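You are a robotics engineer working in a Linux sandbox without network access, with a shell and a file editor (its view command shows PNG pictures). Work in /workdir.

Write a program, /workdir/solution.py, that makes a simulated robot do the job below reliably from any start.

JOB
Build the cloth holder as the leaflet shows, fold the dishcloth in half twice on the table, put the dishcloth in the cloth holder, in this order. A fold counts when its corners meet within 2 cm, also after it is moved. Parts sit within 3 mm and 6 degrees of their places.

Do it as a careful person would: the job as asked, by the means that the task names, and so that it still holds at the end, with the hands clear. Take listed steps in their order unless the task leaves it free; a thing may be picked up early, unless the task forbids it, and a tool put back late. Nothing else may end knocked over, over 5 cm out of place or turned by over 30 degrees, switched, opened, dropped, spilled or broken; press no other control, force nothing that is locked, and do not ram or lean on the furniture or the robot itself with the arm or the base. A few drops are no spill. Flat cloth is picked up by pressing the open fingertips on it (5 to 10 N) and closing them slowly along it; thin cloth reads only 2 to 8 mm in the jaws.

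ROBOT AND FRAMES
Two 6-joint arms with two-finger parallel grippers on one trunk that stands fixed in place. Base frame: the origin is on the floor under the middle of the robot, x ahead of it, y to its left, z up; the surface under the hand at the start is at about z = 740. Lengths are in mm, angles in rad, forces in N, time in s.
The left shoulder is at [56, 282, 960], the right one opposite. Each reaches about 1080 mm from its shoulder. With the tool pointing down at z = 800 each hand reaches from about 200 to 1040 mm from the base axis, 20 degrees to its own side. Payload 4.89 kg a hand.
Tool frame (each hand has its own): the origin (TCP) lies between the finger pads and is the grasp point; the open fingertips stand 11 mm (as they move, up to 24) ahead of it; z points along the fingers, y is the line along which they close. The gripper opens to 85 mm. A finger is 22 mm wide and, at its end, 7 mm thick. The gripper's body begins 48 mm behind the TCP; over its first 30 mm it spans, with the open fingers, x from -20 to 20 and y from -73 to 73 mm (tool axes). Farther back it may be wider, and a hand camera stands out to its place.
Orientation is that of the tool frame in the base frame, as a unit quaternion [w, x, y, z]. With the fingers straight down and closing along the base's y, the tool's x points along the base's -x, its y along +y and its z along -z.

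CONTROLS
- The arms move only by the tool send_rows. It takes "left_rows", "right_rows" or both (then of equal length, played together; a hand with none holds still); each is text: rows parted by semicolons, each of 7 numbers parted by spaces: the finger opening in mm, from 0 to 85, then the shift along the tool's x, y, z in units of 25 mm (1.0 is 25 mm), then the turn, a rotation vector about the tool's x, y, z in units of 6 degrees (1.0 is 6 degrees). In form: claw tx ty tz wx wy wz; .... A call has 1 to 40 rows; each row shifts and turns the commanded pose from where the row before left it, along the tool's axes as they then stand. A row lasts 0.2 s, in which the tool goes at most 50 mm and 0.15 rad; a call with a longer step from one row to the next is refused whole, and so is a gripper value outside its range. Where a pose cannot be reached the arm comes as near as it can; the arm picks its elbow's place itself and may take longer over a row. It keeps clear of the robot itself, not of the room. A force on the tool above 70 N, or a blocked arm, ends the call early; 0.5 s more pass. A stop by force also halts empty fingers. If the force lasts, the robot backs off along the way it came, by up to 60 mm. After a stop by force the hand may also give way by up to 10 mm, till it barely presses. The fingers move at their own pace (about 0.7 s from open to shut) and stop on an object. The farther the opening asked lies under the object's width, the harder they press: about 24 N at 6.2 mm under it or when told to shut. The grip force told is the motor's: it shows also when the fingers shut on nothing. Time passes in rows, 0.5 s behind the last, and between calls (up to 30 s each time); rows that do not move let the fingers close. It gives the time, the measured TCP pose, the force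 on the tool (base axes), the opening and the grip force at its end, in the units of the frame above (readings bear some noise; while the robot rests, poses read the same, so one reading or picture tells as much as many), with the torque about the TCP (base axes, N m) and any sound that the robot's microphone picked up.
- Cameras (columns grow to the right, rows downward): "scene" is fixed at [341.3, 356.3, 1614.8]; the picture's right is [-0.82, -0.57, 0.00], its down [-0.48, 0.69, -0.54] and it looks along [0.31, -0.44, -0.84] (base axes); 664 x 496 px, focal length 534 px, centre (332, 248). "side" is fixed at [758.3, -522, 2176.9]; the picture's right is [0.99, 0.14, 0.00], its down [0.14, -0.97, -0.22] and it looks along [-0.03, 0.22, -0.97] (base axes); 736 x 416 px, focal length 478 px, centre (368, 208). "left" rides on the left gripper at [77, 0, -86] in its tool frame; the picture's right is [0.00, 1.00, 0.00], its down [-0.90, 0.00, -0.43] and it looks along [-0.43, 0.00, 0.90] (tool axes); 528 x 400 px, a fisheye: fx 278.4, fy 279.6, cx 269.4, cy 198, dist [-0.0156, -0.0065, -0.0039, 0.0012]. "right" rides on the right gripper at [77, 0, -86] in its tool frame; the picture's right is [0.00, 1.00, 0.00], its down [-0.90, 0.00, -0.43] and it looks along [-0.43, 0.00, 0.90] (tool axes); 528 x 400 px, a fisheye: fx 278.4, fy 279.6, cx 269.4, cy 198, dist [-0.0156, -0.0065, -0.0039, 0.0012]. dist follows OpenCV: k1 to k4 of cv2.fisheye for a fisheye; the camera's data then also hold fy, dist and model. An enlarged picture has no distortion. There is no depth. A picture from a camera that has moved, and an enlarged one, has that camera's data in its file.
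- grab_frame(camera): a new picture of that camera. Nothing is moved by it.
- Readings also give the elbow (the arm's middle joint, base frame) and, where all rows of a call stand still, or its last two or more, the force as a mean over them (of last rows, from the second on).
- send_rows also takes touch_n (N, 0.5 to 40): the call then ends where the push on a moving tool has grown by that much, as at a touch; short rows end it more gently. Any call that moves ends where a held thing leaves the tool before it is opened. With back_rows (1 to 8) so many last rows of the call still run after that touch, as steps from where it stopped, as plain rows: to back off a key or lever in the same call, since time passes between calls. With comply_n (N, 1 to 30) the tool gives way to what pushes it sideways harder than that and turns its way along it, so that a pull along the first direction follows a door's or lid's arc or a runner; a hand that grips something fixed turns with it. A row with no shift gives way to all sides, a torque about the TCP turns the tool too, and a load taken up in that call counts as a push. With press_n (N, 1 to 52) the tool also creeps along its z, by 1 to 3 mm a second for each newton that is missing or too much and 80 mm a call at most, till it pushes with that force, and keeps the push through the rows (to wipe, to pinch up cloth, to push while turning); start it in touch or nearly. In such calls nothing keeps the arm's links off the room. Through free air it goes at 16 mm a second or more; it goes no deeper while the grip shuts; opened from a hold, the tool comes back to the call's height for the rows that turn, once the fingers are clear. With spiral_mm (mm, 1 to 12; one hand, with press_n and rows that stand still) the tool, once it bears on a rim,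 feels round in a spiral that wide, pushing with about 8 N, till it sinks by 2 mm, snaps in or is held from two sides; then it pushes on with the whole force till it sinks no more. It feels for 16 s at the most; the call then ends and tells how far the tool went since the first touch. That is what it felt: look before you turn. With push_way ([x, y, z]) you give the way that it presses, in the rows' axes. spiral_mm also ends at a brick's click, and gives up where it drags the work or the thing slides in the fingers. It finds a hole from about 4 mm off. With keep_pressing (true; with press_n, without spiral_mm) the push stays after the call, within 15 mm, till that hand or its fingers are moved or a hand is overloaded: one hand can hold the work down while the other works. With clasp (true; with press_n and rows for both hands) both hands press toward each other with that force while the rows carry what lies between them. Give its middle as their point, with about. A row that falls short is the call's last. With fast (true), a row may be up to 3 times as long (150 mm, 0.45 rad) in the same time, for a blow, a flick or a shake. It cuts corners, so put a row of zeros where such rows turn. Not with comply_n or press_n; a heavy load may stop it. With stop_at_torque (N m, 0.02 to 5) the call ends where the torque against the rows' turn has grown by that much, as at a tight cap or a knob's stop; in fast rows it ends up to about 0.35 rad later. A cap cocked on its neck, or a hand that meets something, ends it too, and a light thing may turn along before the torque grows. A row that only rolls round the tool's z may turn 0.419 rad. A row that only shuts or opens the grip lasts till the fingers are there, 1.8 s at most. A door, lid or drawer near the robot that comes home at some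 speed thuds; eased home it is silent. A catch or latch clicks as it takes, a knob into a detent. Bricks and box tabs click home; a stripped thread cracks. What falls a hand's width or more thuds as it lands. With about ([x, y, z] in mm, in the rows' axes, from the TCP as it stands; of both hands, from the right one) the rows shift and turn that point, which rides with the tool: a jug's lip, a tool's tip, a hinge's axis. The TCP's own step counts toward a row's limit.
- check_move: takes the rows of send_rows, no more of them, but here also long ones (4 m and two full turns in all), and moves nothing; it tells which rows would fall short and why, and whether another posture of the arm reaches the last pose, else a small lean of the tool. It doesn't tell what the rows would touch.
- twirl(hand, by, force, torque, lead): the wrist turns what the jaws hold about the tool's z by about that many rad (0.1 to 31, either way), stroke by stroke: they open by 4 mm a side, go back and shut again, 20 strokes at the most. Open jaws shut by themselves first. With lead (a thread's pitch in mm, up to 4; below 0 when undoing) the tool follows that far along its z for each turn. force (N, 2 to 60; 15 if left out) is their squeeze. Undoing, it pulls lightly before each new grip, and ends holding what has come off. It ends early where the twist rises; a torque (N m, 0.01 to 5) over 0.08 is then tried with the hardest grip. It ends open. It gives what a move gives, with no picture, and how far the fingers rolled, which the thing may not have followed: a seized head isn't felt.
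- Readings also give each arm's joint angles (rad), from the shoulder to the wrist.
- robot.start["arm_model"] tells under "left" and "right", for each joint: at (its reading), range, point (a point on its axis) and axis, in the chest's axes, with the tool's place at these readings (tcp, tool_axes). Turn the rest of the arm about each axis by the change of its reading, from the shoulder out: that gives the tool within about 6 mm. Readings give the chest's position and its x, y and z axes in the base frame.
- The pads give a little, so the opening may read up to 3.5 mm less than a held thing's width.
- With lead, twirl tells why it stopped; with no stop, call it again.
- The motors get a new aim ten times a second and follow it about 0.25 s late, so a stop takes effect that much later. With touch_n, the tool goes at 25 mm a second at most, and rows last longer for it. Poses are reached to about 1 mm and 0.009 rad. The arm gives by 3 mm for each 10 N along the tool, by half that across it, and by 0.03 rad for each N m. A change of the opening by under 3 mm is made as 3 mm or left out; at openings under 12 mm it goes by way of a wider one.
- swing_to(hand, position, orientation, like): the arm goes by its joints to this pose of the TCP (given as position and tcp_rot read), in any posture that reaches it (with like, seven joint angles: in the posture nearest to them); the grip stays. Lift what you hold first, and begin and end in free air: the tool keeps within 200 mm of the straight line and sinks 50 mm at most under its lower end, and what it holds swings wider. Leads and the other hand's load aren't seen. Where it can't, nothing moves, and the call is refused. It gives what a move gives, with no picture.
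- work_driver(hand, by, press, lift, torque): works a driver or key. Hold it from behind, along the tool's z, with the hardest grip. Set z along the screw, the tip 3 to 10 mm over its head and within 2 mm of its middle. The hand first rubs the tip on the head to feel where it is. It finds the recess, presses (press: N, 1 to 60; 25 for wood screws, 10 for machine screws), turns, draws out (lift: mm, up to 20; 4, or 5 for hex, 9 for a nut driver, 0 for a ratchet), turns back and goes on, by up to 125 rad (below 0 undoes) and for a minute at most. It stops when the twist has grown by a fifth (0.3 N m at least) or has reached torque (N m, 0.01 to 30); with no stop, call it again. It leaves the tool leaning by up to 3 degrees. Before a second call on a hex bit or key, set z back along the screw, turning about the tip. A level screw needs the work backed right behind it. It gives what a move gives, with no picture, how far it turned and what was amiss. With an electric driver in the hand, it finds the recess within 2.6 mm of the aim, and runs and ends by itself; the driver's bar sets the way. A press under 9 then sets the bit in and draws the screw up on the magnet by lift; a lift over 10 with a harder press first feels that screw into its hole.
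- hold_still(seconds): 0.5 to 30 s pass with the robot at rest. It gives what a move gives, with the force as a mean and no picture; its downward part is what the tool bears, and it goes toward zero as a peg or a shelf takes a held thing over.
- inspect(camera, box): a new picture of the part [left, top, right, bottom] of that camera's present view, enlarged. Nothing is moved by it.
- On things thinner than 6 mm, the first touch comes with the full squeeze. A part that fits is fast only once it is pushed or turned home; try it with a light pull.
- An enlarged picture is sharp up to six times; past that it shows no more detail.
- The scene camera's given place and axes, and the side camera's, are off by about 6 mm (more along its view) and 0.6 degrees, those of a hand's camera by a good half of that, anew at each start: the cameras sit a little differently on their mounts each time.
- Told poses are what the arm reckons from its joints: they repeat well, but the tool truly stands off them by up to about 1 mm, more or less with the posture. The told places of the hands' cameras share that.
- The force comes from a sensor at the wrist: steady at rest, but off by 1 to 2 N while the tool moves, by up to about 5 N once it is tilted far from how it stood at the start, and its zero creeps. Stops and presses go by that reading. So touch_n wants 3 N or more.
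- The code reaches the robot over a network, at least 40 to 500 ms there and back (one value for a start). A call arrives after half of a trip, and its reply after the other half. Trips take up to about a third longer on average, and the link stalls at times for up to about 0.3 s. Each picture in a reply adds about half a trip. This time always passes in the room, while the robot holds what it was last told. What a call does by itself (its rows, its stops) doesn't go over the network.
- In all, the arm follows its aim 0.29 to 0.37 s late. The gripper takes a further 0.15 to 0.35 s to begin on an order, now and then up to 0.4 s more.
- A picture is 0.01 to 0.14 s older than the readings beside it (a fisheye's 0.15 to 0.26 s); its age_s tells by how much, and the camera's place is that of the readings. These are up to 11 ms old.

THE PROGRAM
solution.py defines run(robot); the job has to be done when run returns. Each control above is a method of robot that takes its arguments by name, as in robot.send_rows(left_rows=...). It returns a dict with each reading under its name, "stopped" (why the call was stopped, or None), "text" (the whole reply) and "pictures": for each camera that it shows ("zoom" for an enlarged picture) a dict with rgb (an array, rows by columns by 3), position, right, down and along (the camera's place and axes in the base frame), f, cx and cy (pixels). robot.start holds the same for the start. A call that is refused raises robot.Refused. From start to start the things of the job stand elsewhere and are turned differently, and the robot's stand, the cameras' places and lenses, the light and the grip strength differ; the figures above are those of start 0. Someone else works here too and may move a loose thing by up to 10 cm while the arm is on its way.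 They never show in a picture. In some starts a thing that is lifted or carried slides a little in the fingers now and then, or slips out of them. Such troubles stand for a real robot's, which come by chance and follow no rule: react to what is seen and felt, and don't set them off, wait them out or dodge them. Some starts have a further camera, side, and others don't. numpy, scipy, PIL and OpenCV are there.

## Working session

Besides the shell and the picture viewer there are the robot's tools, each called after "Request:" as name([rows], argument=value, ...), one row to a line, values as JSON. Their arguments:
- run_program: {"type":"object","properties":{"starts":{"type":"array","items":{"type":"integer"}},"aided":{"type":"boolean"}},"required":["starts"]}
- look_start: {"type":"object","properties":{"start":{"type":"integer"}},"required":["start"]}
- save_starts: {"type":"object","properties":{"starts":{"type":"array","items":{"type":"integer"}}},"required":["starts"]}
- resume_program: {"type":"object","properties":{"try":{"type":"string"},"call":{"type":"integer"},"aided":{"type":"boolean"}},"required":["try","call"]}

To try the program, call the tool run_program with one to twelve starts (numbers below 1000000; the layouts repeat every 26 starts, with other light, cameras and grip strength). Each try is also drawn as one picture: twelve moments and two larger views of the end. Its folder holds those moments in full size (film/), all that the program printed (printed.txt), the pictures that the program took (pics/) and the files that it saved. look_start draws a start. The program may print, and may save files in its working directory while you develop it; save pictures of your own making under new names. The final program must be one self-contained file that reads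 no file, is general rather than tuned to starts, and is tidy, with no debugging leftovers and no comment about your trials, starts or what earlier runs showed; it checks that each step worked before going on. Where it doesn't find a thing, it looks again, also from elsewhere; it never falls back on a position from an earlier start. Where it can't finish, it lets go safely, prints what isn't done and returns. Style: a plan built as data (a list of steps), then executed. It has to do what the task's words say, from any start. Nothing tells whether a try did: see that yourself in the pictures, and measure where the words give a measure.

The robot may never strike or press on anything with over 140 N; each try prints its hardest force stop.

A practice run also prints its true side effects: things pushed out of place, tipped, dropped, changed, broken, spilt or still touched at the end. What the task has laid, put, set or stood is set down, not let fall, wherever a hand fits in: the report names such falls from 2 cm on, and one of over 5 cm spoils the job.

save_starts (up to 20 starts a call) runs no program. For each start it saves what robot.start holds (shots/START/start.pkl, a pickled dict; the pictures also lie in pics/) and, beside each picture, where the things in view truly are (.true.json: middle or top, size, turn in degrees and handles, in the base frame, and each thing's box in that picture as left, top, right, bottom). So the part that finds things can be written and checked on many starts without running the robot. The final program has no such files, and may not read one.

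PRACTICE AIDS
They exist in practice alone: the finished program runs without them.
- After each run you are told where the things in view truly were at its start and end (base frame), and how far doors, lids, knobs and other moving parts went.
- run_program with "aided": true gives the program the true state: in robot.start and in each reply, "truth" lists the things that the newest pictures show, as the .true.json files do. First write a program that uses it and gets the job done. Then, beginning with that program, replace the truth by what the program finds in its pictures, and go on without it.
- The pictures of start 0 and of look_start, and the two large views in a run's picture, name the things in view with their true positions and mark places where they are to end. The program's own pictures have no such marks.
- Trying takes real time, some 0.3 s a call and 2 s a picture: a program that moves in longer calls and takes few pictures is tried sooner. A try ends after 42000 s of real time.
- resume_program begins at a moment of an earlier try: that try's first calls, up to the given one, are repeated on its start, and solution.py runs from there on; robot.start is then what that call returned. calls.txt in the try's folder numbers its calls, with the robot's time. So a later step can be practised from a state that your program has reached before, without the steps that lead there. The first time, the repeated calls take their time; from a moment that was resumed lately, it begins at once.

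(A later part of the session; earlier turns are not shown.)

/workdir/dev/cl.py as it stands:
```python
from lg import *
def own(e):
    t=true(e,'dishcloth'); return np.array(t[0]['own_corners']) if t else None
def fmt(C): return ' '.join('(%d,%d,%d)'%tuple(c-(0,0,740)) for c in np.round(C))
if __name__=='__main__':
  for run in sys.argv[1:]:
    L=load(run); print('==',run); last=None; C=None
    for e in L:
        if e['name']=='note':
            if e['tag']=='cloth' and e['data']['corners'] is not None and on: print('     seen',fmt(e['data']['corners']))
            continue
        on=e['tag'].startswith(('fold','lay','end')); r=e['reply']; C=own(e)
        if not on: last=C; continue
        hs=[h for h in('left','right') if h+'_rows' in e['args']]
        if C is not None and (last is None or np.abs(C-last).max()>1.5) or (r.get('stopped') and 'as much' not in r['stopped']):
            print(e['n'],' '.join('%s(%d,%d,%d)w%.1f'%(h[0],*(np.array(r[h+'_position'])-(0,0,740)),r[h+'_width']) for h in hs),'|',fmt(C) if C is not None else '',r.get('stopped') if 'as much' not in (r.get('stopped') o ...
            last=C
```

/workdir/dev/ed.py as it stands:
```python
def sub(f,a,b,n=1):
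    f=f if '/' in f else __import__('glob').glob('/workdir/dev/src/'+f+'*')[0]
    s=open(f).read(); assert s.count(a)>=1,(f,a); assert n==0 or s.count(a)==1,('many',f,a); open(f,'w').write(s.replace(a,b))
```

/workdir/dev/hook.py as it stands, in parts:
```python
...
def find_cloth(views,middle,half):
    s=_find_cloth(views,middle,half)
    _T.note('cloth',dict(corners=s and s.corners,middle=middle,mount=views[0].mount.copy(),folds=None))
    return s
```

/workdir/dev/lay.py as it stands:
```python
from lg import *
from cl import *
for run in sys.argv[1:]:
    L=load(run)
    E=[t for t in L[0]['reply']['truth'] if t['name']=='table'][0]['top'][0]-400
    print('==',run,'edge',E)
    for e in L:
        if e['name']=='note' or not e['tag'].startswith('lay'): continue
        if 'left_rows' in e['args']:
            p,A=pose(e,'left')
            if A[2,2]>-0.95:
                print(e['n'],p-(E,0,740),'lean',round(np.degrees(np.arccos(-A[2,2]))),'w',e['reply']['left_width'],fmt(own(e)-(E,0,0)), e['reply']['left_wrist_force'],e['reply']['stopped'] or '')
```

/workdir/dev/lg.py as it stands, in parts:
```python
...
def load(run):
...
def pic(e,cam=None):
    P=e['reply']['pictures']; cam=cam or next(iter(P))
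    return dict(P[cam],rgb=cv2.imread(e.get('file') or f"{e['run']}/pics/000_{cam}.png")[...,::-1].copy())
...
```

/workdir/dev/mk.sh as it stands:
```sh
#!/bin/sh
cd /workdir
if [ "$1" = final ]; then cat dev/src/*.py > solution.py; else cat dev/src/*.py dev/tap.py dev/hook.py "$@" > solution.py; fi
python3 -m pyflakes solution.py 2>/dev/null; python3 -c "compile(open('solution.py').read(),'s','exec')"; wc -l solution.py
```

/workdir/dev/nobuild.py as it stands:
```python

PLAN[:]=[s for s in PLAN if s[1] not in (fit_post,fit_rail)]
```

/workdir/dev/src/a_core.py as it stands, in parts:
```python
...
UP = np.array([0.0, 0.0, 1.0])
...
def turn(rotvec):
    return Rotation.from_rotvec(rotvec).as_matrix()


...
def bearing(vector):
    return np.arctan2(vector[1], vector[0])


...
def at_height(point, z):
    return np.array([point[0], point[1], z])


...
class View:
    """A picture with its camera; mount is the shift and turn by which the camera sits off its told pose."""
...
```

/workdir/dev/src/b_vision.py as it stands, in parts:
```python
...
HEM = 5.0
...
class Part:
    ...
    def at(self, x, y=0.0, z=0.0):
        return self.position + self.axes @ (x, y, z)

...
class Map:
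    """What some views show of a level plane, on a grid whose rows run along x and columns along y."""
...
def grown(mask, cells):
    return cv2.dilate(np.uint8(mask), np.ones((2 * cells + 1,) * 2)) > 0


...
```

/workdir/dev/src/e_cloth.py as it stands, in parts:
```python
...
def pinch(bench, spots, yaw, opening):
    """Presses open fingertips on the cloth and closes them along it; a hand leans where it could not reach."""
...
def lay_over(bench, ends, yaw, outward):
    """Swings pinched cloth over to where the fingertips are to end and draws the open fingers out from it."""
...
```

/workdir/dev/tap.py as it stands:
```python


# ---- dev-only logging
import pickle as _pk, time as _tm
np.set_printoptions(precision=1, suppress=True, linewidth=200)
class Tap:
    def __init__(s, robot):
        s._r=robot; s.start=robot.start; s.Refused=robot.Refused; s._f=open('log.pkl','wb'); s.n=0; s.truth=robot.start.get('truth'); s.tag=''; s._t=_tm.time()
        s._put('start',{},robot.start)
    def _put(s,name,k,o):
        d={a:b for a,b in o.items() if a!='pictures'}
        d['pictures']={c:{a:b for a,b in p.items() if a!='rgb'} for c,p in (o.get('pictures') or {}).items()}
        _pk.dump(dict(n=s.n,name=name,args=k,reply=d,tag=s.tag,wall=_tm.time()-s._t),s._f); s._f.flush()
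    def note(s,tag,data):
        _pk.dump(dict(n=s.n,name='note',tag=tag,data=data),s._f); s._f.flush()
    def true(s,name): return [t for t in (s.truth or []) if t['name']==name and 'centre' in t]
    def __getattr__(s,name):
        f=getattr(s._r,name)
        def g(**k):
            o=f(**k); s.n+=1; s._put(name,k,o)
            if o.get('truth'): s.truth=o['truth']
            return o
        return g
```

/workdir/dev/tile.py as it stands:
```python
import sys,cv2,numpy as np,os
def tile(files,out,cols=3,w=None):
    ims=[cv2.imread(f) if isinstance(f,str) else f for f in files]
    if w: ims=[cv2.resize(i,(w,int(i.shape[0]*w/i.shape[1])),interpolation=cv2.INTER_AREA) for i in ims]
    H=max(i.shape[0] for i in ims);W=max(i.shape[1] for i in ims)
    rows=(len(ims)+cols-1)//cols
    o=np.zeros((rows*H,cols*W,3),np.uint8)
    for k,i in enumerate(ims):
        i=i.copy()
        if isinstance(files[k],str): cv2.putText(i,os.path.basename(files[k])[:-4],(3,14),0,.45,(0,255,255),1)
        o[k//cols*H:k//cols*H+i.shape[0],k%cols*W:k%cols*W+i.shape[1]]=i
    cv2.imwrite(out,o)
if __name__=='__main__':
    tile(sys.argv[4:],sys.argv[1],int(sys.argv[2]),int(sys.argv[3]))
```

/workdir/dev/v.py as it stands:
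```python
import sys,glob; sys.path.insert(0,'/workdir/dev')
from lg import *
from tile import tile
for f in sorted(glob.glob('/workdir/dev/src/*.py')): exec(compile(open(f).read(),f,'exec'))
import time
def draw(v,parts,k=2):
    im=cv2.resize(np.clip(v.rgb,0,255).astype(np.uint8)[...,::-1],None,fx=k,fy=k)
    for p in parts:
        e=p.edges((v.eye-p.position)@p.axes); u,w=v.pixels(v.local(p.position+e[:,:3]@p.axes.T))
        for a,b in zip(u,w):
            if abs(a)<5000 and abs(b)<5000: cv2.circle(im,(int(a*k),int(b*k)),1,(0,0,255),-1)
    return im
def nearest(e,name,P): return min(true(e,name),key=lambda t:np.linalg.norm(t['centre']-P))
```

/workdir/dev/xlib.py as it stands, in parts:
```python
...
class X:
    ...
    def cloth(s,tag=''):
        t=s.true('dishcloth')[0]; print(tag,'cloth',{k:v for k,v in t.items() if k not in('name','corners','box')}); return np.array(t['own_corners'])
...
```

```bash
cd /workdir/dev; python f3.py 031 034 035; python cl.py 035_start80 035_start90 | grep -v seen | head -40
```

```text
031_start61   70.2  -16.6   70.9  -17.3   62.7   69.6   67.3  -27.7   65.5   64.7   -1.8   -2.9   11.5    6.8   -1.3   -2.1   19.0   10.0    7.1
031_start62   73.8  -16.0   74.2  -15.2   63.4   67.5   72.8  -25.4   63.6   64.8   -9.3   -0.3    8.0    7.2   -0.3   -0.5   20.0   -8.7   10.2
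031_start63   73.4  -16.2   73.8  -15.4   63.1   68.1   68.8  -25.0   62.9   64.1   -5.9   -2.9    7.8    6.8   -0.8   -1.3   21.0   -2.0   -0.0
031_start64   72.0  -15.9   73.2  -16.1   63.4   68.1   70.6  -25.6   63.1   64.6   -7.5   -1.1   10.1    9.4   -0.4   -0.8   23.0   -8.0    5.1
031_start65   71.7  -17.2   72.5  -17.6   63.1   68.8   72.1  -28.0   66.4   64.0   -5.7   -1.3   12.3   11.2   -0.9   -1.5   18.1   -5.8    5.2
031_start67   72.1  -16.2   73.3  -15.7   63.1   68.1   72.9  -24.2   63.4   66.0   -9.4    0.1    8.7    7.5   -0.0   -0.1   21.0   -9.1   10.9
031_start68   72.2  -14.2   73.1  -15.1   63.2   69.2   74.8  -25.8   68.3   66.3   -6.4    2.8   11.1    8.4   -0.9    0.3   21.0   -5.9    9.1
031_start71   73.3  -16.2   74.7  -16.4   63.8   67.7   72.9  -26.4   64.5   63.9   -8.4   -1.1   10.8    8.1   -0.0   -0.7   20.0   -8.9    8.1
031_start74   73.4  -18.4   74.9  -17.9   63.5   68.1   74.2  -27.9   64.2   65.7  -10.0    1.0   11.2    8.3    0.0    0.0   21.0  -12.0   12.0
031_start75   71.8  -16.8   72.8  -16.5   65.0   67.4   78.1  -24.2   69.5   68.9   -8.5    7.4    7.6    6.8    0.4   -0.5   20.1   -6.5    6.5
031_start76   71.8  -16.8   72.6  -17.1   63.6   67.8   73.4  -25.8   64.8   66.6   -8.6    2.1   10.4    9.2   -0.4   -0.3   19.0  -11.1    8.9
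031_start77   72.1  -14.2   72.9  -14.4   61.6   68.8   70.5  -25.6   65.1   66.7   -5.3   -0.0   10.9    7.6   -1.3    0.1   23.0   -1.0    6.0
034_start79   72.7  -17.6   73.7  -16.5   73.8   67.9   73.2  -27.6   82.2   65.2    9.0    1.6    6.7    6.1   -0.5   -1.5   18.1   17.9   -3.5
034_start80   71.4  -17.9   72.4  -16.8   73.5   67.3   71.5  -28.1   78.5   64.4    7.1    0.8    6.7    6.3   -0.0   -1.6   18.0   19.9   -4.4
034_start82   72.3  -17.4   73.3  -16.4   72.8   66.2   75.4  -26.4   78.0   62.9    2.6    1.9    7.1    6.0    0.0   -3.9   21.0   10.0   -3.1
034_start83   73.4  -16.2   74.6  -16.1   73.6   67.9   74.8  -24.9   76.5   65.5    1.7    1.0    9.9    9.2   -0.0   -1.0   20.0    7.0    2.0
034_start85   72.6  -18.0   73.7  -16.9   73.1   67.2   75.1  -23.7   75.8   67.8    0.7    4.0    7.0    6.4   -0.1   -1.1   23.0    6.0    1.0
034_start87   71.7  -16.5   72.4  -17.1   73.8   67.8   69.7  -24.2   70.6   68.8    0.8   -1.0   11.2   10.9    0.1    0.0   20.0    6.0   10.0
034_start88   71.9  -15.5   72.6  -15.7   72.7   68.7   67.9  -27.2   73.3   64.4    5.4   -4.2    8.8    6.5   -0.4   -2.7   21.0   17.0   -1.2
034_start94   72.6  -15.6   73.5  -15.4   72.8   68.7   68.6  -26.4   74.2   64.3    5.7   -2.9    8.3    7.7   -0.9   -1.2   20.0   18.0   -2.8
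035_start80   70.7  -16.5   71.4  -16.8   67.4   69.7   69.1  -27.9   69.1   65.9    0.0   -2.0   10.5    9.2   -0.2   -0.9   19.0    8.0    7.0
035_start81   71.5  -18.0   72.6  -18.3   67.3   69.5   67.0  -28.8   67.5   65.4    0.6   -4.0   10.7   10.0    0.2   -1.0   18.0    6.0    8.0
035_start84   71.0  -15.8   71.5  -15.7   69.3   70.2   67.4  -33.1   69.5   66.6    2.2   -2.1    8.1    7.2    0.1   -0.8   22.0    8.9  -12.1
035_start86   71.2  -16.1   71.9  -16.6   65.1   69.9   65.3  -29.0   66.8   65.6    1.5   -3.0   11.2   10.4    0.2   -3.1   19.0    9.0    7.0
035_start89   73.6  -17.2   74.7  -16.4   66.9   69.3   71.5  -26.9   68.5   67.7   -3.0   -0.0    8.1    6.8    0.2    0.1   20.0    5.0    5.0
035_start90   72.8  -18.9   73.9  -18.1   63.9   68.5   69.9  -27.2   66.3   65.6   -3.6   -2.1    8.4    6.8    0.4   -0.7   19.0    4.0    2.9
035_start91   70.7  -16.9   71.9  -16.0   64.4   68.3   66.9  -27.4   64.6   66.6   -2.4   -5.2    8.3    7.2    0.4   -2.7   20.0    6.0    2.9
035_start95   73.2  -17.0   73.7  -16.5   69.3   69.3   70.9  -27.1   72.2   68.8    1.2   -2.3   10.2    8.0   -0.5    0.4   18.0    3.2    7.9
[10] [1.67, 6.38] 2.5542002142157667
[10, 6] [1.6, -0.36, 31.54] 2.3349121446000893
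[10, 6, 11] [1.59, -0.64, 0.35, 51.89] 2.3005234554125056
[10, 6, 11, 12, 13, 14] [1.53, -0.77, 0.36, 0.38, -1.35, 0.51, 68.33] 1.7770969854227006
[7, 9] [1.13, 0.73, -13.59] 4.914427613552472
[7, 9, 10] [0.52, 0.66, -0.61, -26.71] 3.825778560113064
[7, 9, 10, 12, 13] [0.95, 0.58, -0.36, 1.85, -0.06, -26.18] 2.742380300182314
== 035_start80
40 r(443,-125,20)w70.3 | (400,27,3) (399,-275,5) (703,-281,3) (704,20,3) 
46 l(689,-3,27)w8.0 r(689,-257,27)w8.0 | (419,27,3) (420,-275,5) (693,-280,3) (692,18,6) 
47 l(437,-6,38)w4.0 r(450,-252,38)w4.0 | (419,27,3) (420,-275,5) (464,-276,21) (449,15,23) 
48 l(437,-6,38)w30.0 r(450,-253,38)w30.0 | (419,27,3) (420,-275,5) (433,-275,42) (426,13,36) 
49 l(384,-6,103)w30.0 r(398,-254,103)w30.0 | (419,27,3) (420,-276,3) (420,-278,12) (417,16,13) 
57 r(488,0,29)w10.5 | (439,30,25) (419,-257,3) (419,-260,12) (429,23,30) 
58 r(489,-223,45)w9.2 | (433,-187,47) (419,-257,4) (419,-260,10) (433,-235,55) 
59 r(489,-223,45)w35.7 | (428,-200,56) (419,-257,4) (419,-260,10) (426,-256,24) 
60 r(490,-276,112)w35.7 | (427,-250,23) (419,-257,3) (419,-260,9) (424,-257,15) 
70 r(450,-120,31)w70.8 | (381,-191,22) (375,-198,-1) (374,-201,5) (379,-198,12) 
82 l(389,-139,29)w9.2 | (386,-188,41) (370,-187,9) (369,-194,16) (376,-194,22) 
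83 l(654,178,220)w8.8 | (652,130,234) (627,139,202) (630,127,200) (639,123,213) 
84 l(543,180,45)w8.8 | (539,133,59) (525,135,30) (530,120,32) (530,125,38) 
85 l(557,180,60)w50.4 | (531,133,53) (525,135,27) (530,121,31) (530,126,39) 
86 l(508,181,92)w50.4 | (523,133,35) (523,134,17) (528,120,21) (528,123,27) 
== 035_start90
61 r(540,-140,20)w70.7 | (502,12,3) (502,-290,5) (806,-293,3) (806,6,3) 
67 l(789,-14,27)w8.1 r(790,-267,28)w8.4 | (519,12,3) (521,-290,5) (795,-292,3) (791,4,4) 
68 l(536,-18,37)w5.9 r(550,-265,38)w4.3 | (519,12,3) (521,-290,5) (566,-289,20) (551,0,19) 
69 l(536,-18,37)w30.5 r(551,-265,36)w30.5 | (519,12,3) (524,-290,5) (537,-291,35) (526,0,33) 
70 l(484,-19,104)w30.5 r(499,-266,104)w30.5 | (519,12,3) (523,-290,4) (526,-293,12) (517,3,13) 
78 r(589,-14,30)w8.4 | (537,19,19) (522,-271,4) (525,-274,12) (528,6,35) 
79 r(588,-237,45)w6.8 | (524,-215,39) (522,-271,4) (524,-274,11) (527,-269,32) 
80 r(588,-237,46)w35.1 | (522,-221,48) (522,-271,4) (524,-274,11) (525,-272,19) 
81 r(589,-288,112)w35.1 | (526,-268,24) (522,-271,3) (524,-274,9) (522,-273,14) 
91 r(549,-130,31)w70.5 | (481,-204,22) (477,-207,0) (479,-211,7) (477,-209,12) 
93 r(589,-128,235)w69.9 | (479,-203,21) (476,-206,0) (478,-210,6) (476,-208,11) 
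102 l(488,-148,28)w10.0 | (482,-201,36) (474,-199,9) (476,-206,15) (475,-204,21) 
103 l(702,166,220)w9.7 | (701,113,230) (681,124,200) (685,113,199) (688,111,210) 
104 l(592,165,46)w9.7 | (588,113,54) (578,121,24) (586,106,30) (582,109,38) 
105 l(606,166,59)w50.5 | (581,115,49) (577,121,22) (586,106,28) (582,110,34) 
106 l(555,165,91)w50.5 | (575,114,35) (576,120,17) (585,106,21) (581,108,26) 
```

```bash
cd /workdir/dev; python - <<'EOF'
from lg import *
from tile import tile
F=[]
for r in ('035_start84','035_start80','035_start95'):
    L=load(r)
    P=[e for e in L if e['name']=='inspect' and e['tag'].startswith(('fold it','lay'))]
    F+=[P[0]['file'],P[1]['file'],P[-1]['file']]
tile(F,'/tmp/a.png',3,500)
EOF
```

```text
(no output)
```

View /tmp/a.png

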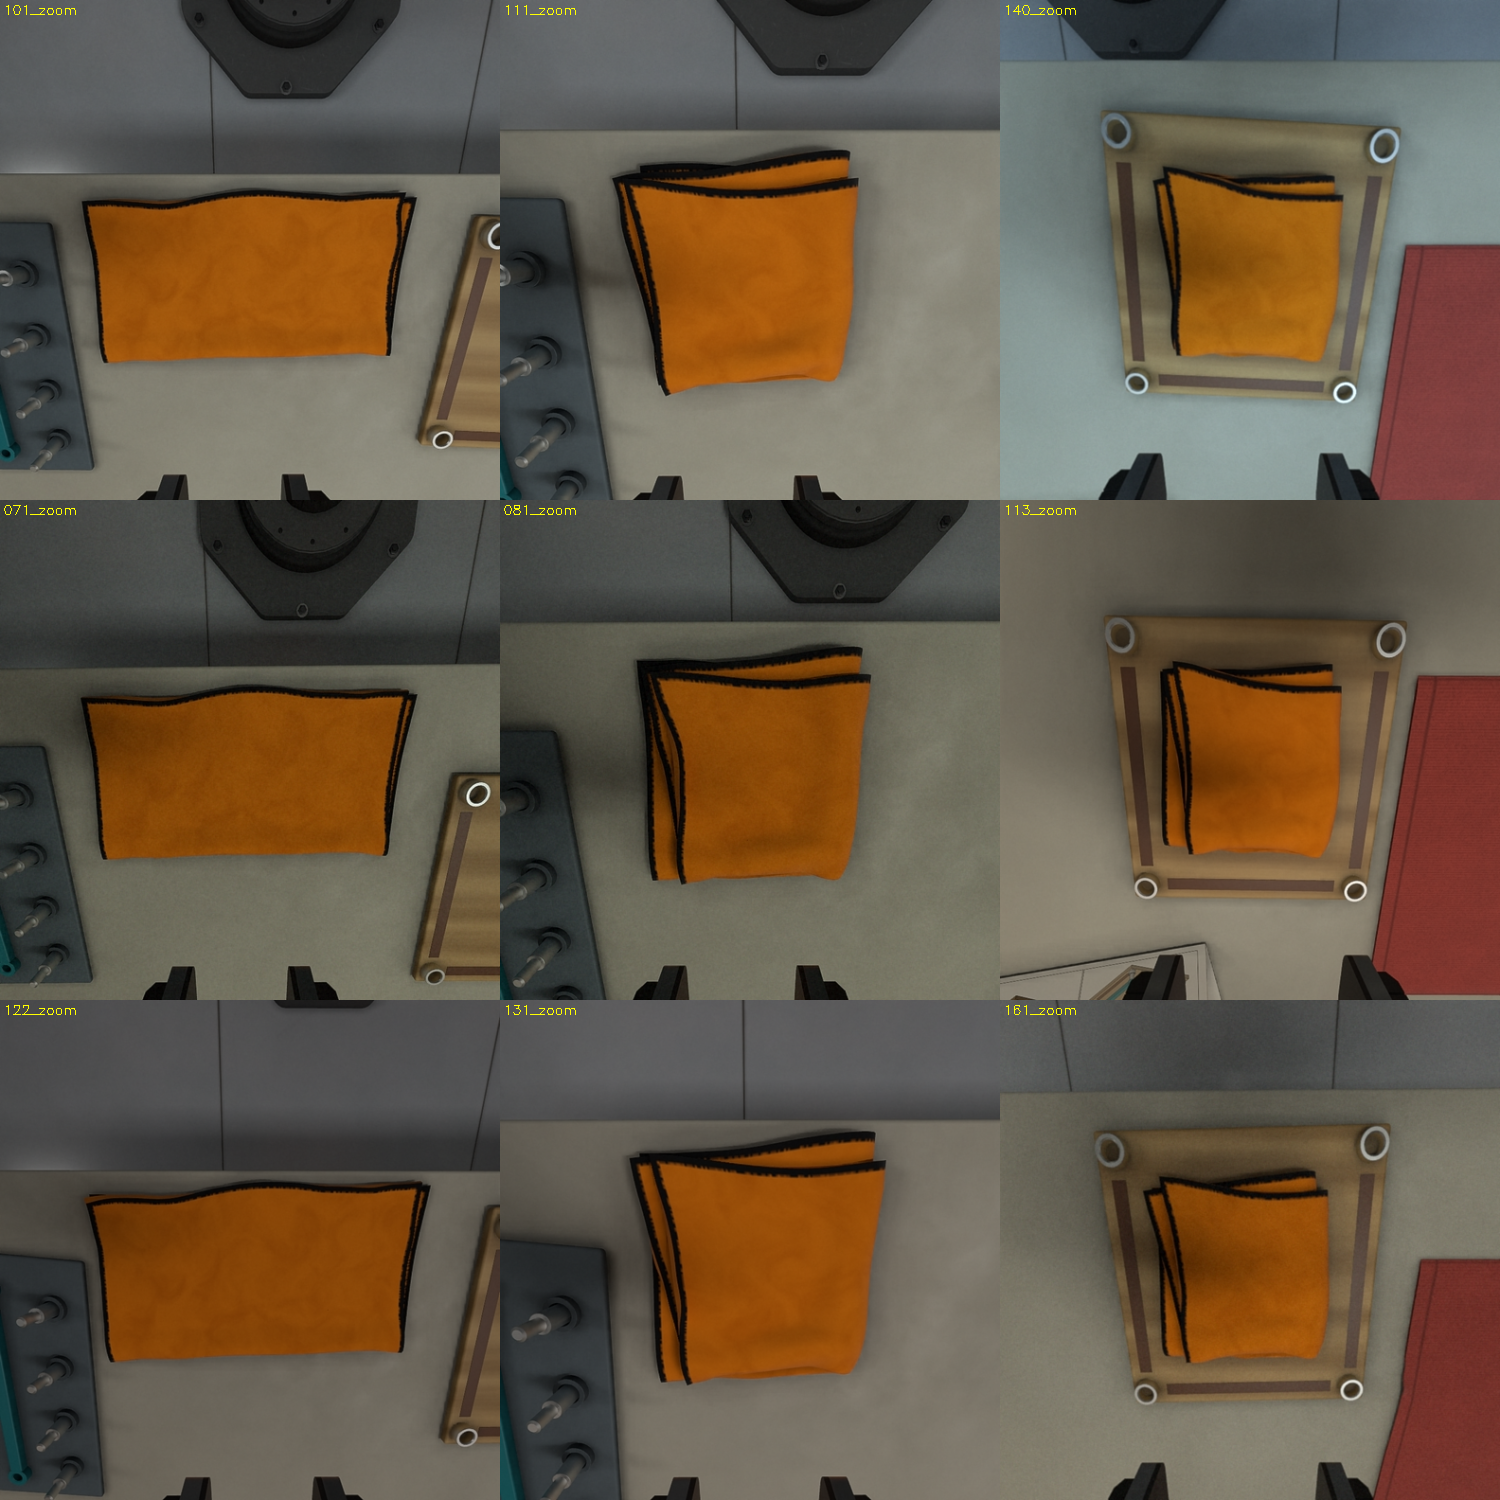

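```bash
cd /workdir/dev; cat > f5.py <<'EOF'
from v import *
from cl import own
X=[]
for run in sorted(sum((glob.glob('/workdir/runs/'+a+'_*') for a in sys.argv[1:]),[])):
    try: L=load(run)
    except Exception: continue
    R=[e for e in L if e['name']!='note' and e['tag'].startswith('fold it')]
    i=[k for k,e in enumerate(R) if 'press_n' in e['args']]
    if not i: continue
    i=i[0]; b=own(R[0]); c=own(R[i+3])
    S=pickle.loads([e for e in L if e['name']=='note' and e['tag']=='state' and e['n']<R[i]['n']][-1]['data'])
    e=[e for e in R if e['name']=='inspect'][0]
    view=View(pic(e),S['mount']['right'],S['white']['right'])
    mid=at_height(b.mean(0)+(75,0,0),754)
    s=find_cloth([view],mid,280)
    yaw=bearing(b[0]-b[1])-np.pi/2; F=turn(yaw*UP)
    o=(s.outline-b[0])@F
    ys=[o[(abs(o[:,0]-x)<12)&(o[:,1]>-60),1].mean()+HEM for x in (40,72,100,130)]
    top=Map([view],mid,280,1); m=(top.dark|top.cloth)&grown(top.cloth,8); P=(top.points[m]-b[0])@F
    yo=[np.mean([P[abs(P[:,0]-x-d)<1,1].max() for d in range(-10,11,2)]) for x in (20,72)]
    row=[((s.corners[0]-b[0])@F)[1],*ys,((s.corners[3]-b[0])@F)[1],*yo,(c[0]-c[1])[1]]
    X.append(row);print(run[-11:],np.array(row))
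print(np.mean(X,0),np.std(X,0))
EOF
python f5.py 031 034 035
```

```text
031_start61 [-11.2 -12.7 -14.  -12.   -7.   -3.   -5.5 -10.    7. ]
031_start62 [-10.3 -12.6 -14.8 -13.7  -9.2  -5.1  -6.5 -11.4  10. ]
031_start63 [-10.7 -11.8 -13.  -12.   -7.7  -4.8  -6.4 -11.    0. ]
031_start64 [-10.3 -11.7 -13.7 -12.8  -8.9  -5.4  -7.3 -11.4   5. ]
031_start65 [-10.3 -12.7 -14.7 -14.5 -10.8  -7.   -5.5 -11.6   5. ]
031_start67 [ -8.8 -11.9 -14.1 -13.4  -8.8  -4.8  -6.3 -10.7  11. ]
031_start68 [-10.7 -13.4 -15.7 -15.2 -10.8  -7.   -8.1 -12.7   9. ]
031_start71 [-10.2 -12.  -13.5 -12.9  -8.9  -4.8  -6.9 -11.7   8. ]
031_start74 [-10.2 -12.6 -15.  -14.3  -9.8  -6.4  -7.  -11.3  12. ]
031_start75 [ -8.1 -11.9 -14.5 -15.  -11.9  -8.3  -6.4 -11.2   6. ]
031_start76 [ -8.3 -11.6 -14.  -13.1  -8.5  -4.5  -6.5 -11.8   9. ]
031_start77 [-10.8 -12.8 -15.2 -13.8  -8.6  -4.3  -8.2 -11.2   6. ]
034_start79 [-10.8 -12.5 -13.4 -12.   -7.3  -3.3  -5.3  -9.4  -3. ]
034_start80 [-11.3 -14.5 -17.2 -16.2 -11.7  -7.7  -7.2 -12.3  -4. ]
034_start82 [ -9.7 -12.4 -14.4 -14.3 -11.   -7.   -6.5 -11.9  -3. ]
034_start83 [ -8.9 -11.6 -13.8 -12.9  -8.8  -4.9  -6.3 -10.3   2. ]
034_start85 [ -7.1 -10.5 -13.  -12.4  -7.9  -3.7  -5.5  -9.6   1. ]
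034_start87 [ -7.7 -10.4 -13.1 -12.1  -8.   -4.9  -5.8 -10.2  10. ]
034_start88 [-11.2 -12.5 -13.7 -12.2  -7.5  -3.6  -5.6 -10.1  -1. ]
034_start94 [-10.9 -13.2 -14.5 -12.6  -7.6  -3.6  -6.  -10.2  -3. ]
035_start80 [-11.5 -13.3 -14.9 -14.   -9.3  -4.8  -6.2 -10.7   7. ]
035_start81 [-10.3 -13.2 -14.2 -12.6  -7.5  -3.5  -6.2 -10.3   8. ]
035_start84 [-17.8 -12.  -14.3 -12.7 -20.   -3.8  -6.2 -10.7 -12. ]
035_start86 [-12.4 -14.6 -16.1 -14.3  -9.1  -5.   -7.1 -11.4   7. ]
035_start89 [-10.6 -13.3 -15.2 -14.1  -9.4  -5.   -8.2 -11.8   5. ]
035_start90 [ -8.9 -12.6 -14.6 -13.4  -8.6  -4.8  -5.3 -10.9   3. ]
035_start91 [-11.8 -14.2 -15.4 -14.4 -10.3  -6.8  -6.  -11.4   3. ]
035_start95 [-10.8 -11.4 -13.7 -12.7  -8.   -4.   -6.1 -10.5   8. ]
[-10.4 -12.5 -14.4 -13.4  -9.4  -5.1  -6.4 -11.    4.1] [1.9 1.  0.9 1.1 2.4 1.4 0.8 0.8 5.5]
```

```bash
cd /workdir/dev; python - <<'EOF'
from ed import sub
sub('e_',"bench.cloth.corners[1, 1] + 54","bench.cloth.corners[1, 1] + 36")
EOF
python res.py 035_start80 "lay it"
```

```text
1474 solution.py
resume 035_start80 call 62
```

```bash
cd /workdir/dev; cat > f6.py <<'EOF'
from v import *
from cl import own
L=load('035_start84')
R=[e for e in L if e['name']!='note' and e['tag'].startswith('fold it')]
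S=pickle.loads([e for e in L if e['name']=='note' and e['tag']=='state' and e['n']<=R[0]['n']][-1]['data'])
e=[e for e in R if e['name']=='inspect'][0]; b=own(R[0])
view=View(pic(e),S['mount']['right'],S['white']['right'])
mid=at_height(b.mean(0)+(75,0,0),754)
top=Map([view],mid,(110,190),1)
s=find_cloth([view],mid,280)
im=cv2.resize(np.clip(top.rgb,0,255).astype(np.uint8)[...,::-1],None,fx=3,fy=3)
for p in s.outline:
    r,c=(p-top.corner)[:2]*3; cv2.circle(im,(int(c),int(r)),1,(255,0,0),-1)
tile([im,cv2.resize(np.uint8(top.cloth)[...,None].repeat(3,2)*255,None,fx=3,fy=3)],'/tmp/a.png',1)
EOF
python f6.py
```

```text
(no output)
```

View /tmp/a.png

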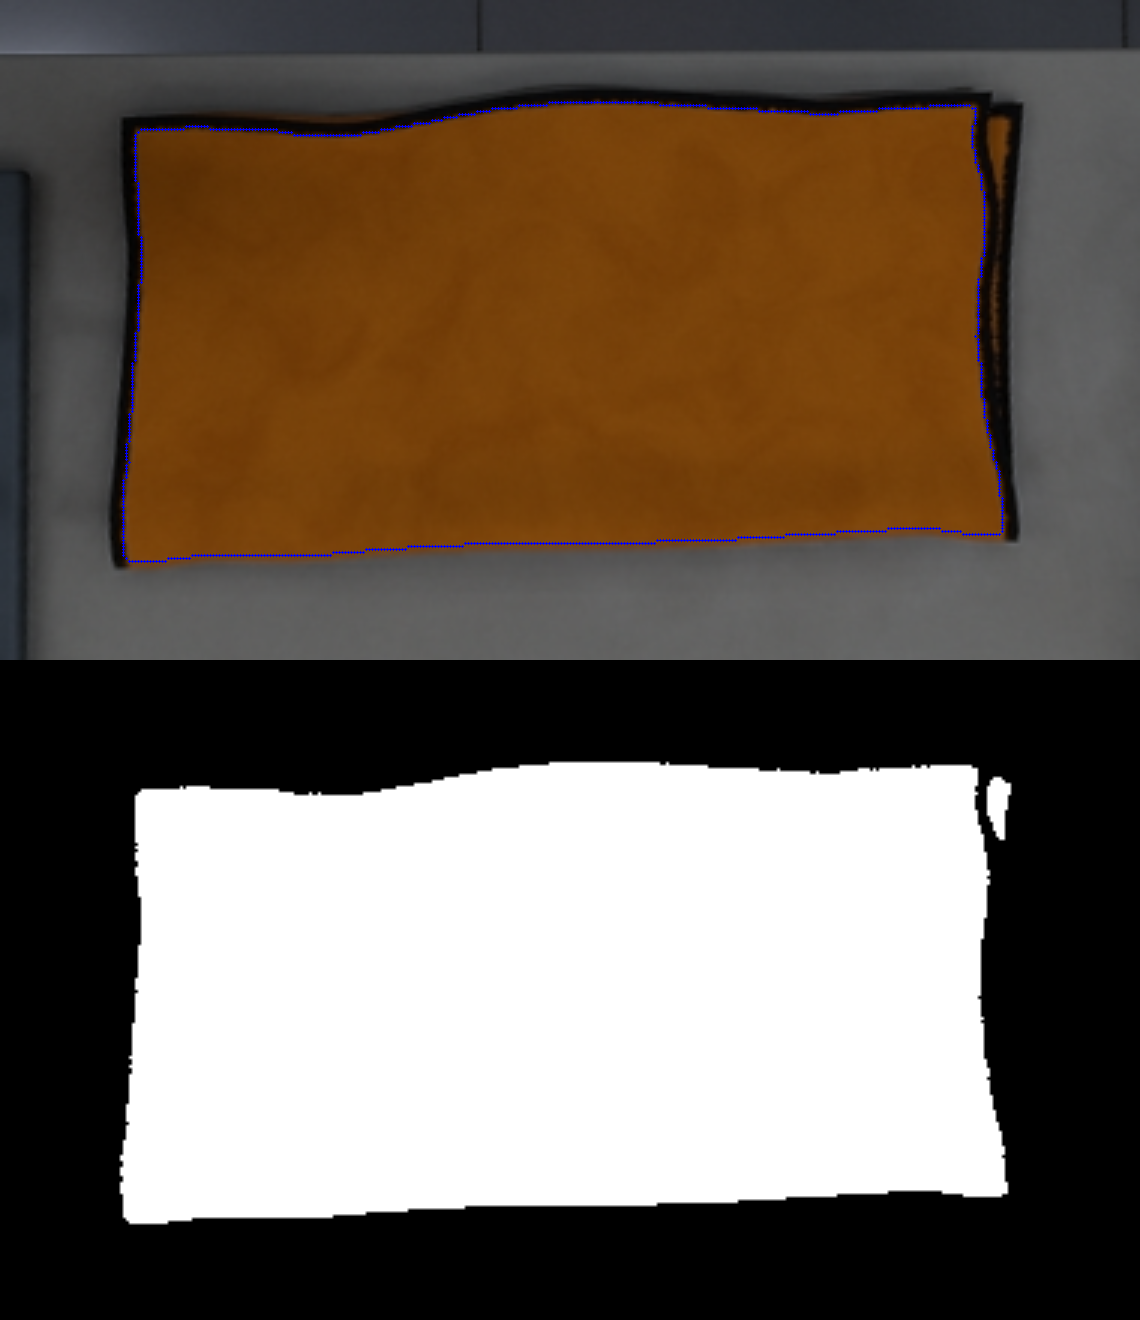

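Request:
resume_program(try="035_start80", call=62, aided=true)

```text
start 80: the program ran to its end; ended at 231 s after 28 calls; force stops 0; side effects: none; picture: runs/036_start80/film.png
truly, at the start (base frame, mm): cloth holder middle [641.0, 167.0, 754.0], turned -88.0 degrees; corner post middle [505.0, -355.0, 784.0], turned -90.0 degrees; corner post middle [565.0, -355.0, 784.0], turned -90.0 degrees; corner post middle [625.0, -355.0, 784.0], turned -90.0 degrees; corner post middle [685.0, -355.0, 784.0], turned -90.0 degrees; holder rail middle [576.0, -589.0, 747.0], turned 81.0 degrees; holder rail middle [595.0, -470.0, 757.0], turned -90.0 degrees; holder rail middle [595.0, -415.0, 757.0], turned -90.0 degrees; dishcloth middle [606.0, -131.0, 743.0], its own corners [[451.0, 28.0, 743.0], [448.0, -274.0, 745.0], [752.0, -283.0, 743.0], [754.0, 19.0, 743.0]], 100% lying open; table top [795.0, -140.0, 740.0], turned 90.0 degrees; cloth holder top [641.0, 167.0, 754.0], turned -88.0 degrees; rail board middle [595.0, -440.0, 750.0], turned -90.0 degrees; red t-shirt middle [695.0, 567.0, 742.0], its own corners (two of the hem, then the upper outer ends) [[528.0, 335.0, 742.0], [861.0, 335.0, 742.0], [947.0, 681.0, 743.0], [442.0, 681.0, 743.0]], the middle of its top edge [695.0, 769.0, 742.0], 100% lying open; cloth holder leaflet middle [924.0, -44.0, 873.0], turned -79.0 degrees
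truly, at the end (base frame, mm): cloth holder middle [611.0, 195.0, 754.0], turned -91.0 degrees; corner post middle [505.0, -355.0, 784.0], turned -90.0 degrees; corner post middle [565.0, -355.0, 784.0], turned -90.0 degrees; corner post middle [625.0, -355.0, 784.0], turned -90.0 degrees; corner post middle [685.0, -355.0, 784.0], turned -90.0 degrees; holder rail middle [576.0, -589.0, 747.0], turned 81.0 degrees; holder rail middle [595.0, -470.0, 757.0], turned -90.0 degrees; holder rail middle [595.0, -415.0, 757.0], turned -90.0 degrees; dishcloth middle [607.0, 205.0, 769.0], its own corners [[527.0, 150.0, 780.0], [525.0, 144.0, 757.0], [523.0, 139.0, 764.0], [530.0, 142.0, 769.0]], 26% lying open; table top [795.0, -140.0, 740.0], turned 90.0 degrees; cloth holder top [611.0, 195.0, 754.0], turned -91.0 degrees; red t-shirt middle [695.0, 567.0, 742.0], its own corners (two of the hem, then the upper outer ends) [[528.0, 335.0, 742.0], [861.0, 335.0, 742.0], [947.0, 681.0, 743.0], [442.0, 681.0, 743.0]], the middle of its top edge [695.0, 769.0, 742.0], 100% lying open; rail board middle [595.0, -440.0, 750.0], turned -90.0 degrees
wall 183
```

```bash
cd /workdir/dev; python lay.py 036_start80; python - <<'EOF'
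from ed import sub
sub('e_',"bench.cloth.corners[1, 1] + 36","bench.cloth.corners[1, 1] + 28")
EOF
python res.py 035_start80 "lay it"; cp $(ls ../runs/036_start80/pics/*.png | tail -1) /tmp/a.png
```

```text
== 036_start80 edge 395.0
16 [ -19.8 -159.6   15.8] lean 45 w 80.8 (-15,-191,21) (-21,-198,-1) (-22,-201,5) (-17,-197,12) [1.4, 1.2, -1.1] 
17 [   2.6 -156.4   14.9] lean 45 w 80.8 (-15,-191,21) (-21,-198,-1) (-22,-201,5) (-17,-197,12) [1.2, 1.5, -0.5] 
18 [   2.6 -156.4   14.8] lean 45 w 65.5 (-15,-191,21) (-21,-198,-1) (-22,-201,5) (-17,-197,12) [1.5, 1.6, -0.6] 
19 [  -4.2 -157.5   26.8] lean 45 w 65.5 (-15,-191,21) (-21,-198,-1) (-22,-201,5) (-17,-197,12) [1.5, 1.4, -1.2] 
20 [  -4.7 -157.5   28.2] lean 45 w 9.2 (-5,-190,38) (-15,-190,17) (-16,-199,22) (-10,-198,29) [0.1, 1.3, 2.6] 
21 [258.3 178.6 219.3] lean 45 w 9.2 (257,146,229) (248,146,209) (247,137,213) (253,139,220) [1.0, 1.7, -2.1] 
22 [148.1 179.6  46.3] lean 45 w 9.2 (147,147,56) (138,147,35) (136,138,40) (142,139,47) [1.6, 1.1, -0.4] 
23 [162.9 179.4  60.4] lean 45 w 50.4 (150,145,63) (139,144,38) (138,136,45) (146,139,53) [0.8, 1.1, -1.3] 
24 [112.4 180.5  92.4] lean 45 w 50.4 (132,150,40) (130,144,17) (128,139,24) (135,142,29) [1.5, 2.1, -1.5] 
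1474 solution.py
resume 035_start80 call 62
```

Request:
resume_program(try="035_start80", call=62, aided=true)

```text
start 80: the program ran to its end; ended at 231 s after 28 calls; force stops 0; side effects: none; picture: runs/037_start80/film.png
truly, at the start (base frame, mm): cloth holder middle [641.0, 167.0, 754.0], turned -88.0 degrees; corner post middle [505.0, -355.0, 784.0], turned -90.0 degrees; corner post middle [565.0, -355.0, 784.0], turned -90.0 degrees; corner post middle [625.0, -355.0, 784.0], turned -90.0 degrees; corner post middle [685.0, -355.0, 784.0], turned -90.0 degrees; holder rail middle [576.0, -589.0, 747.0], turned 81.0 degrees; holder rail middle [595.0, -470.0, 757.0], turned -90.0 degrees; holder rail middle [595.0, -415.0, 757.0], turned -90.0 degrees; dishcloth middle [606.0, -131.0, 743.0], its own corners [[451.0, 28.0, 743.0], [448.0, -274.0, 745.0], [752.0, -283.0, 743.0], [754.0, 19.0, 743.0]], 100% lying open; table top [795.0, -140.0, 740.0], turned 90.0 degrees; cloth holder top [641.0, 167.0, 754.0], turned -88.0 degrees; rail board middle [595.0, -440.0, 750.0], turned -90.0 degrees; red t-shirt middle [695.0, 567.0, 742.0], its own corners (two of the hem, then the upper outer ends) [[528.0, 335.0, 742.0], [861.0, 335.0, 742.0], [947.0, 681.0, 743.0], [442.0, 681.0, 743.0]], the middle of its top edge [695.0, 769.0, 742.0], 100% lying open; cloth holder leaflet middle [924.0, -44.0, 873.0], turned -79.0 degrees
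truly, at the end (base frame, mm): cloth holder middle [611.0, 195.0, 754.0], turned -91.0 degrees; corner post middle [505.0, -355.0, 784.0], turned -90.0 degrees; corner post middle [565.0, -355.0, 784.0], turned -90.0 degrees; corner post middle [625.0, -355.0, 784.0], turned -90.0 degrees; corner post middle [685.0, -355.0, 784.0], turned -90.0 degrees; holder rail middle [576.0, -589.0, 747.0], turned 81.0 degrees; holder rail middle [595.0, -470.0, 757.0], turned -90.0 degrees; holder rail middle [595.0, -415.0, 757.0], turned -90.0 degrees; dishcloth middle [609.0, 208.0, 770.0], its own corners [[526.0, 160.0, 778.0], [533.0, 148.0, 757.0], [525.0, 146.0, 763.0], [531.0, 149.0, 769.0]], 25% lying open; table top [795.0, -140.0, 740.0], turned 90.0 degrees; cloth holder top [611.0, 195.0, 754.0], turned -91.0 degrees; red t-shirt middle [695.0, 567.0, 742.0], its own corners (two of the hem, then the upper outer ends) [[528.0, 335.0, 742.0], [861.0, 335.0, 742.0], [947.0, 681.0, 743.0], [442.0, 681.0, 743.0]], the middle of its top edge [695.0, 769.0, 742.0], 100% lying open; rail board middle [595.0, -440.0, 750.0], turned -90.0 degrees
wall 191
```

```bash
cd /workdir/dev; python lay.py 037_start80; python - <<'EOF'
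from ed import sub
sub('e_',"bench.cloth.corners[1, 1] + 28","bench.cloth.corners[1, 1] + 44")
EOF
python res.py 035_start80 "lay it"
```

```text
== 037_start80 edge 395.0
16 [ -19.5 -165.5   15.3] lean 45 w 80.8 (-16,-190,21) (-21,-197,-2) (-23,-200,4) (-18,-197,11) [1.4, 1.1, -1.5] 
17 [   3.1 -164.8   15.5] lean 45 w 80.8 (-16,-190,21) (-21,-197,-2) (-23,-200,4) (-18,-197,11) [1.6, 1.7, -0.7] 
18 [   2.8 -164.5   15.3] lean 45 w 65.5 (-16,-190,21) (-21,-197,-2) (-23,-200,4) (-18,-197,11) [1.0, 1.8, -1.2] 
19 [  -5.1 -164.    26.8] lean 45 w 65.5 (-16,-190,21) (-22,-197,0) (-23,-201,6) (-18,-197,13) [1.2, 1.9, -1.6] 
20 [  -4.7 -163.9   28.2] lean 45 w 9.2 (-5,-190,38) (-9,-192,18) (-9,-201,27) (-6,-197,33) [2.0, 0.4, 2.9] 
21 [257.9 178.  221.4] lean 45 w 9.2 (257,152,230) (254,149,212) (253,141,219) (256,145,226) [1.5, 0.8, -1.3] 
22 [149.6 179.8  45.6] lean 45 w 9.2 (149,153,55) (146,150,33) (144,142,43) (148,146,50) [1.7, 1.8, 0.5] 
23 [164.3 179.5  59.8] lean 45 w 50.0 (150,154,66) (148,147,39) (146,142,50) (148,146,56) [1.5, 1.0, -1.1] 
24 [113.9 179.8  91.4] lean 45 w 50.0 (131,160,38) (138,148,17) (130,146,23) (136,149,29) [1.1, 1.2, -1.1] 
1474 solution.py
resume 035_start80 call 62
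```

Request:
resume_program(try="035_start80", call=62, aided=true)

```text
start 80: the program ran to its end; ended at 231 s after 29 calls; force stops 0; side effects: none; picture: runs/038_start80/film.png
truly, at the start (base frame, mm): cloth holder middle [641.0, 167.0, 754.0], turned -88.0 degrees; corner post middle [505.0, -355.0, 784.0], turned -90.0 degrees; corner post middle [565.0, -355.0, 784.0], turned -90.0 degrees; corner post middle [625.0, -355.0, 784.0], turned -90.0 degrees; corner post middle [685.0, -355.0, 784.0], turned -90.0 degrees; holder rail middle [576.0, -589.0, 747.0], turned 81.0 degrees; holder rail middle [595.0, -470.0, 757.0], turned -90.0 degrees; holder rail middle [595.0, -415.0, 757.0], turned -90.0 degrees; dishcloth middle [606.0, -131.0, 743.0], its own corners [[451.0, 28.0, 743.0], [448.0, -274.0, 745.0], [752.0, -283.0, 743.0], [754.0, 19.0, 743.0]], 100% lying open; table top [795.0, -140.0, 740.0], turned 90.0 degrees; cloth holder top [641.0, 167.0, 754.0], turned -88.0 degrees; rail board middle [595.0, -440.0, 750.0], turned -90.0 degrees; red t-shirt middle [695.0, 567.0, 742.0], its own corners (two of the hem, then the upper outer ends) [[528.0, 335.0, 742.0], [861.0, 335.0, 742.0], [947.0, 681.0, 743.0], [442.0, 681.0, 743.0]], the middle of its top edge [695.0, 769.0, 742.0], 100% lying open; cloth holder leaflet middle [924.0, -44.0, 873.0], turned -79.0 degrees
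truly, at the end (base frame, mm): cloth holder middle [611.0, 195.0, 754.0], turned -91.0 degrees; corner post middle [505.0, -355.0, 784.0], turned -90.0 degrees; corner post middle [565.0, -355.0, 784.0], turned -90.0 degrees; corner post middle [625.0, -355.0, 784.0], turned -90.0 degrees; corner post middle [685.0, -355.0, 784.0], turned -90.0 degrees; holder rail middle [576.0, -589.0, 747.0], turned 81.0 degrees; holder rail middle [595.0, -470.0, 757.0], turned -90.0 degrees; holder rail middle [595.0, -415.0, 757.0], turned -90.0 degrees; dishcloth middle [602.0, 200.0, 767.0], its own corners [[524.0, 142.0, 777.0], [526.0, 132.0, 757.0], [526.0, 128.0, 763.0], [528.0, 132.0, 768.0]], 27% lying open; table top [795.0, -140.0, 740.0], turned 90.0 degrees; cloth holder top [611.0, 195.0, 754.0], turned -91.0 degrees; red t-shirt middle [695.0, 567.0, 742.0], its own corners (two of the hem, then the upper outer ends) [[528.0, 335.0, 742.0], [861.0, 335.0, 742.0], [947.0, 681.0, 743.0], [442.0, 681.0, 743.0]], the middle of its top edge [695.0, 769.0, 742.0], 100% lying open; rail board middle [595.0, -440.0, 750.0], turned -90.0 degrees
wall 138
```

```bash
cd /workdir/dev; python lay.py 038_start80; python tile.py /tmp/a.png 4 400 $(for r in 037 036 038 035; do ls ../runs/${r}_start80/pics/*.png | tail -1; done)
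```

```text
== 038_start80 edge 395.0
17 [ -19.8 -149.1   13.9] lean 45 w 80.8 (-15,-190,21) (-20,-197,-1) (-21,-200,5) (-17,-196,12) [1.6, 2.1, -1.3] 
18 [   2.2 -147.4   16. ] lean 45 w 80.8 (-15,-190,21) (-20,-197,-1) (-21,-200,5) (-17,-196,12) [0.8, 1.6, -1.6] 
19 [   1.8 -147.6   14.5] lean 45 w 65.5 (-15,-190,21) (-20,-197,-1) (-21,-200,5) (-17,-196,12) [1.1, 1.4, -1.3] 
20 [  -3.7 -148.    27.9] lean 45 w 65.5 (-15,-190,21) (-20,-197,-1) (-21,-200,5) (-17,-196,12) [1.4, 1.6, -1.3] 
21 [  -4.  -147.5   29.3] lean 45 w 9.2 (-2,-189,40) (-17,-189,15) (-17,-197,21) (-11,-196,28) [0.0, 0.8, 2.2] 
22 [257.8 179.1 220.5] lean 45 w 9.2 (260,138,232) (244,139,209) (245,129,212) (250,130,219) [1.3, 0.3, -1.7] 
23 [148.4 180.3  46.3] lean 45 w 9.2 (150,139,58) (135,138,32) (134,130,37) (140,132,45) [1.3, 1.9, 0.2] 
24 [162.5 179.7  60. ] lean 45 w 50.4 (144,138,59) (136,135,33) (135,128,39) (139,132,48) [0.4, 1.2, -1.5] 
25 [112.8 179.5  91.8] lean 45 w 50.4 (129,142,37) (131,132,17) (131,128,23) (133,132,28) [1.7, 1.7, -0.6] 
```

View /tmp/a.png

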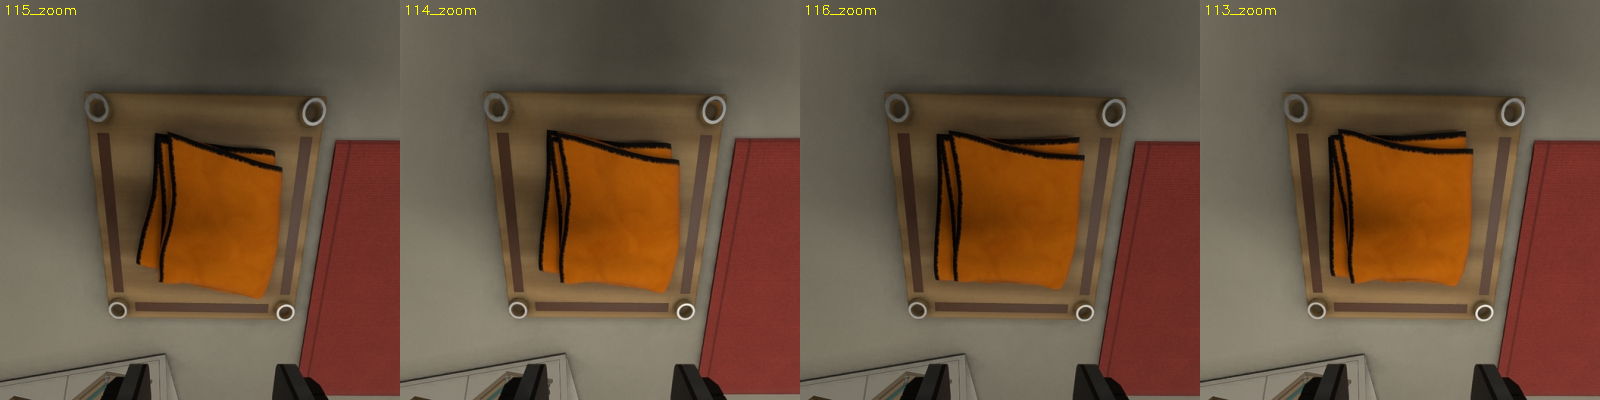

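```bash
cd /workdir/dev; python - <<'EOF'
from ed import sub
sub('e_',"bench.cloth.corners[1, 1] + 44","bench.cloth.corners[1, 1] + 42")
sub('e_',"bench.base.at(depth, -15, height)","bench.base.at(depth, -21, height)")
sub('e_',"""        pinch(bench, {'right': near_left + frame @ (72, -17, 0)}, yaw, 50)
        lay_over(bench, {'right': near_left + frame @ (73, 70 - bench.cloth.sides[0], 16)}, yaw, yaw + np.pi / 2)
""","""        along, across, _ = ((bench.cloth.outline - near_left) @ frame).T
        pinch(bench, {'right': near_left + frame @ (72, across[abs(along - 72) < 12].max() - 7.5, 0)}, yaw, 50)
        lay_over(bench, {'right': near_left + frame @ (72.5, 68 - bench.cloth.sides[0], 16)}, yaw, yaw + np.pi / 2)
""")
sub('e_',"(65, 24, 17)","(65, 26, 17)")
EOF
./mk.sh dev/nobuild.py; ls ../runs | grep -E "start(14|40|66|92)$"
```

```text
1464 solution.py
017_start40
019_start40
021_start40
023_start40
024_start40
025_start14
025_start40
```

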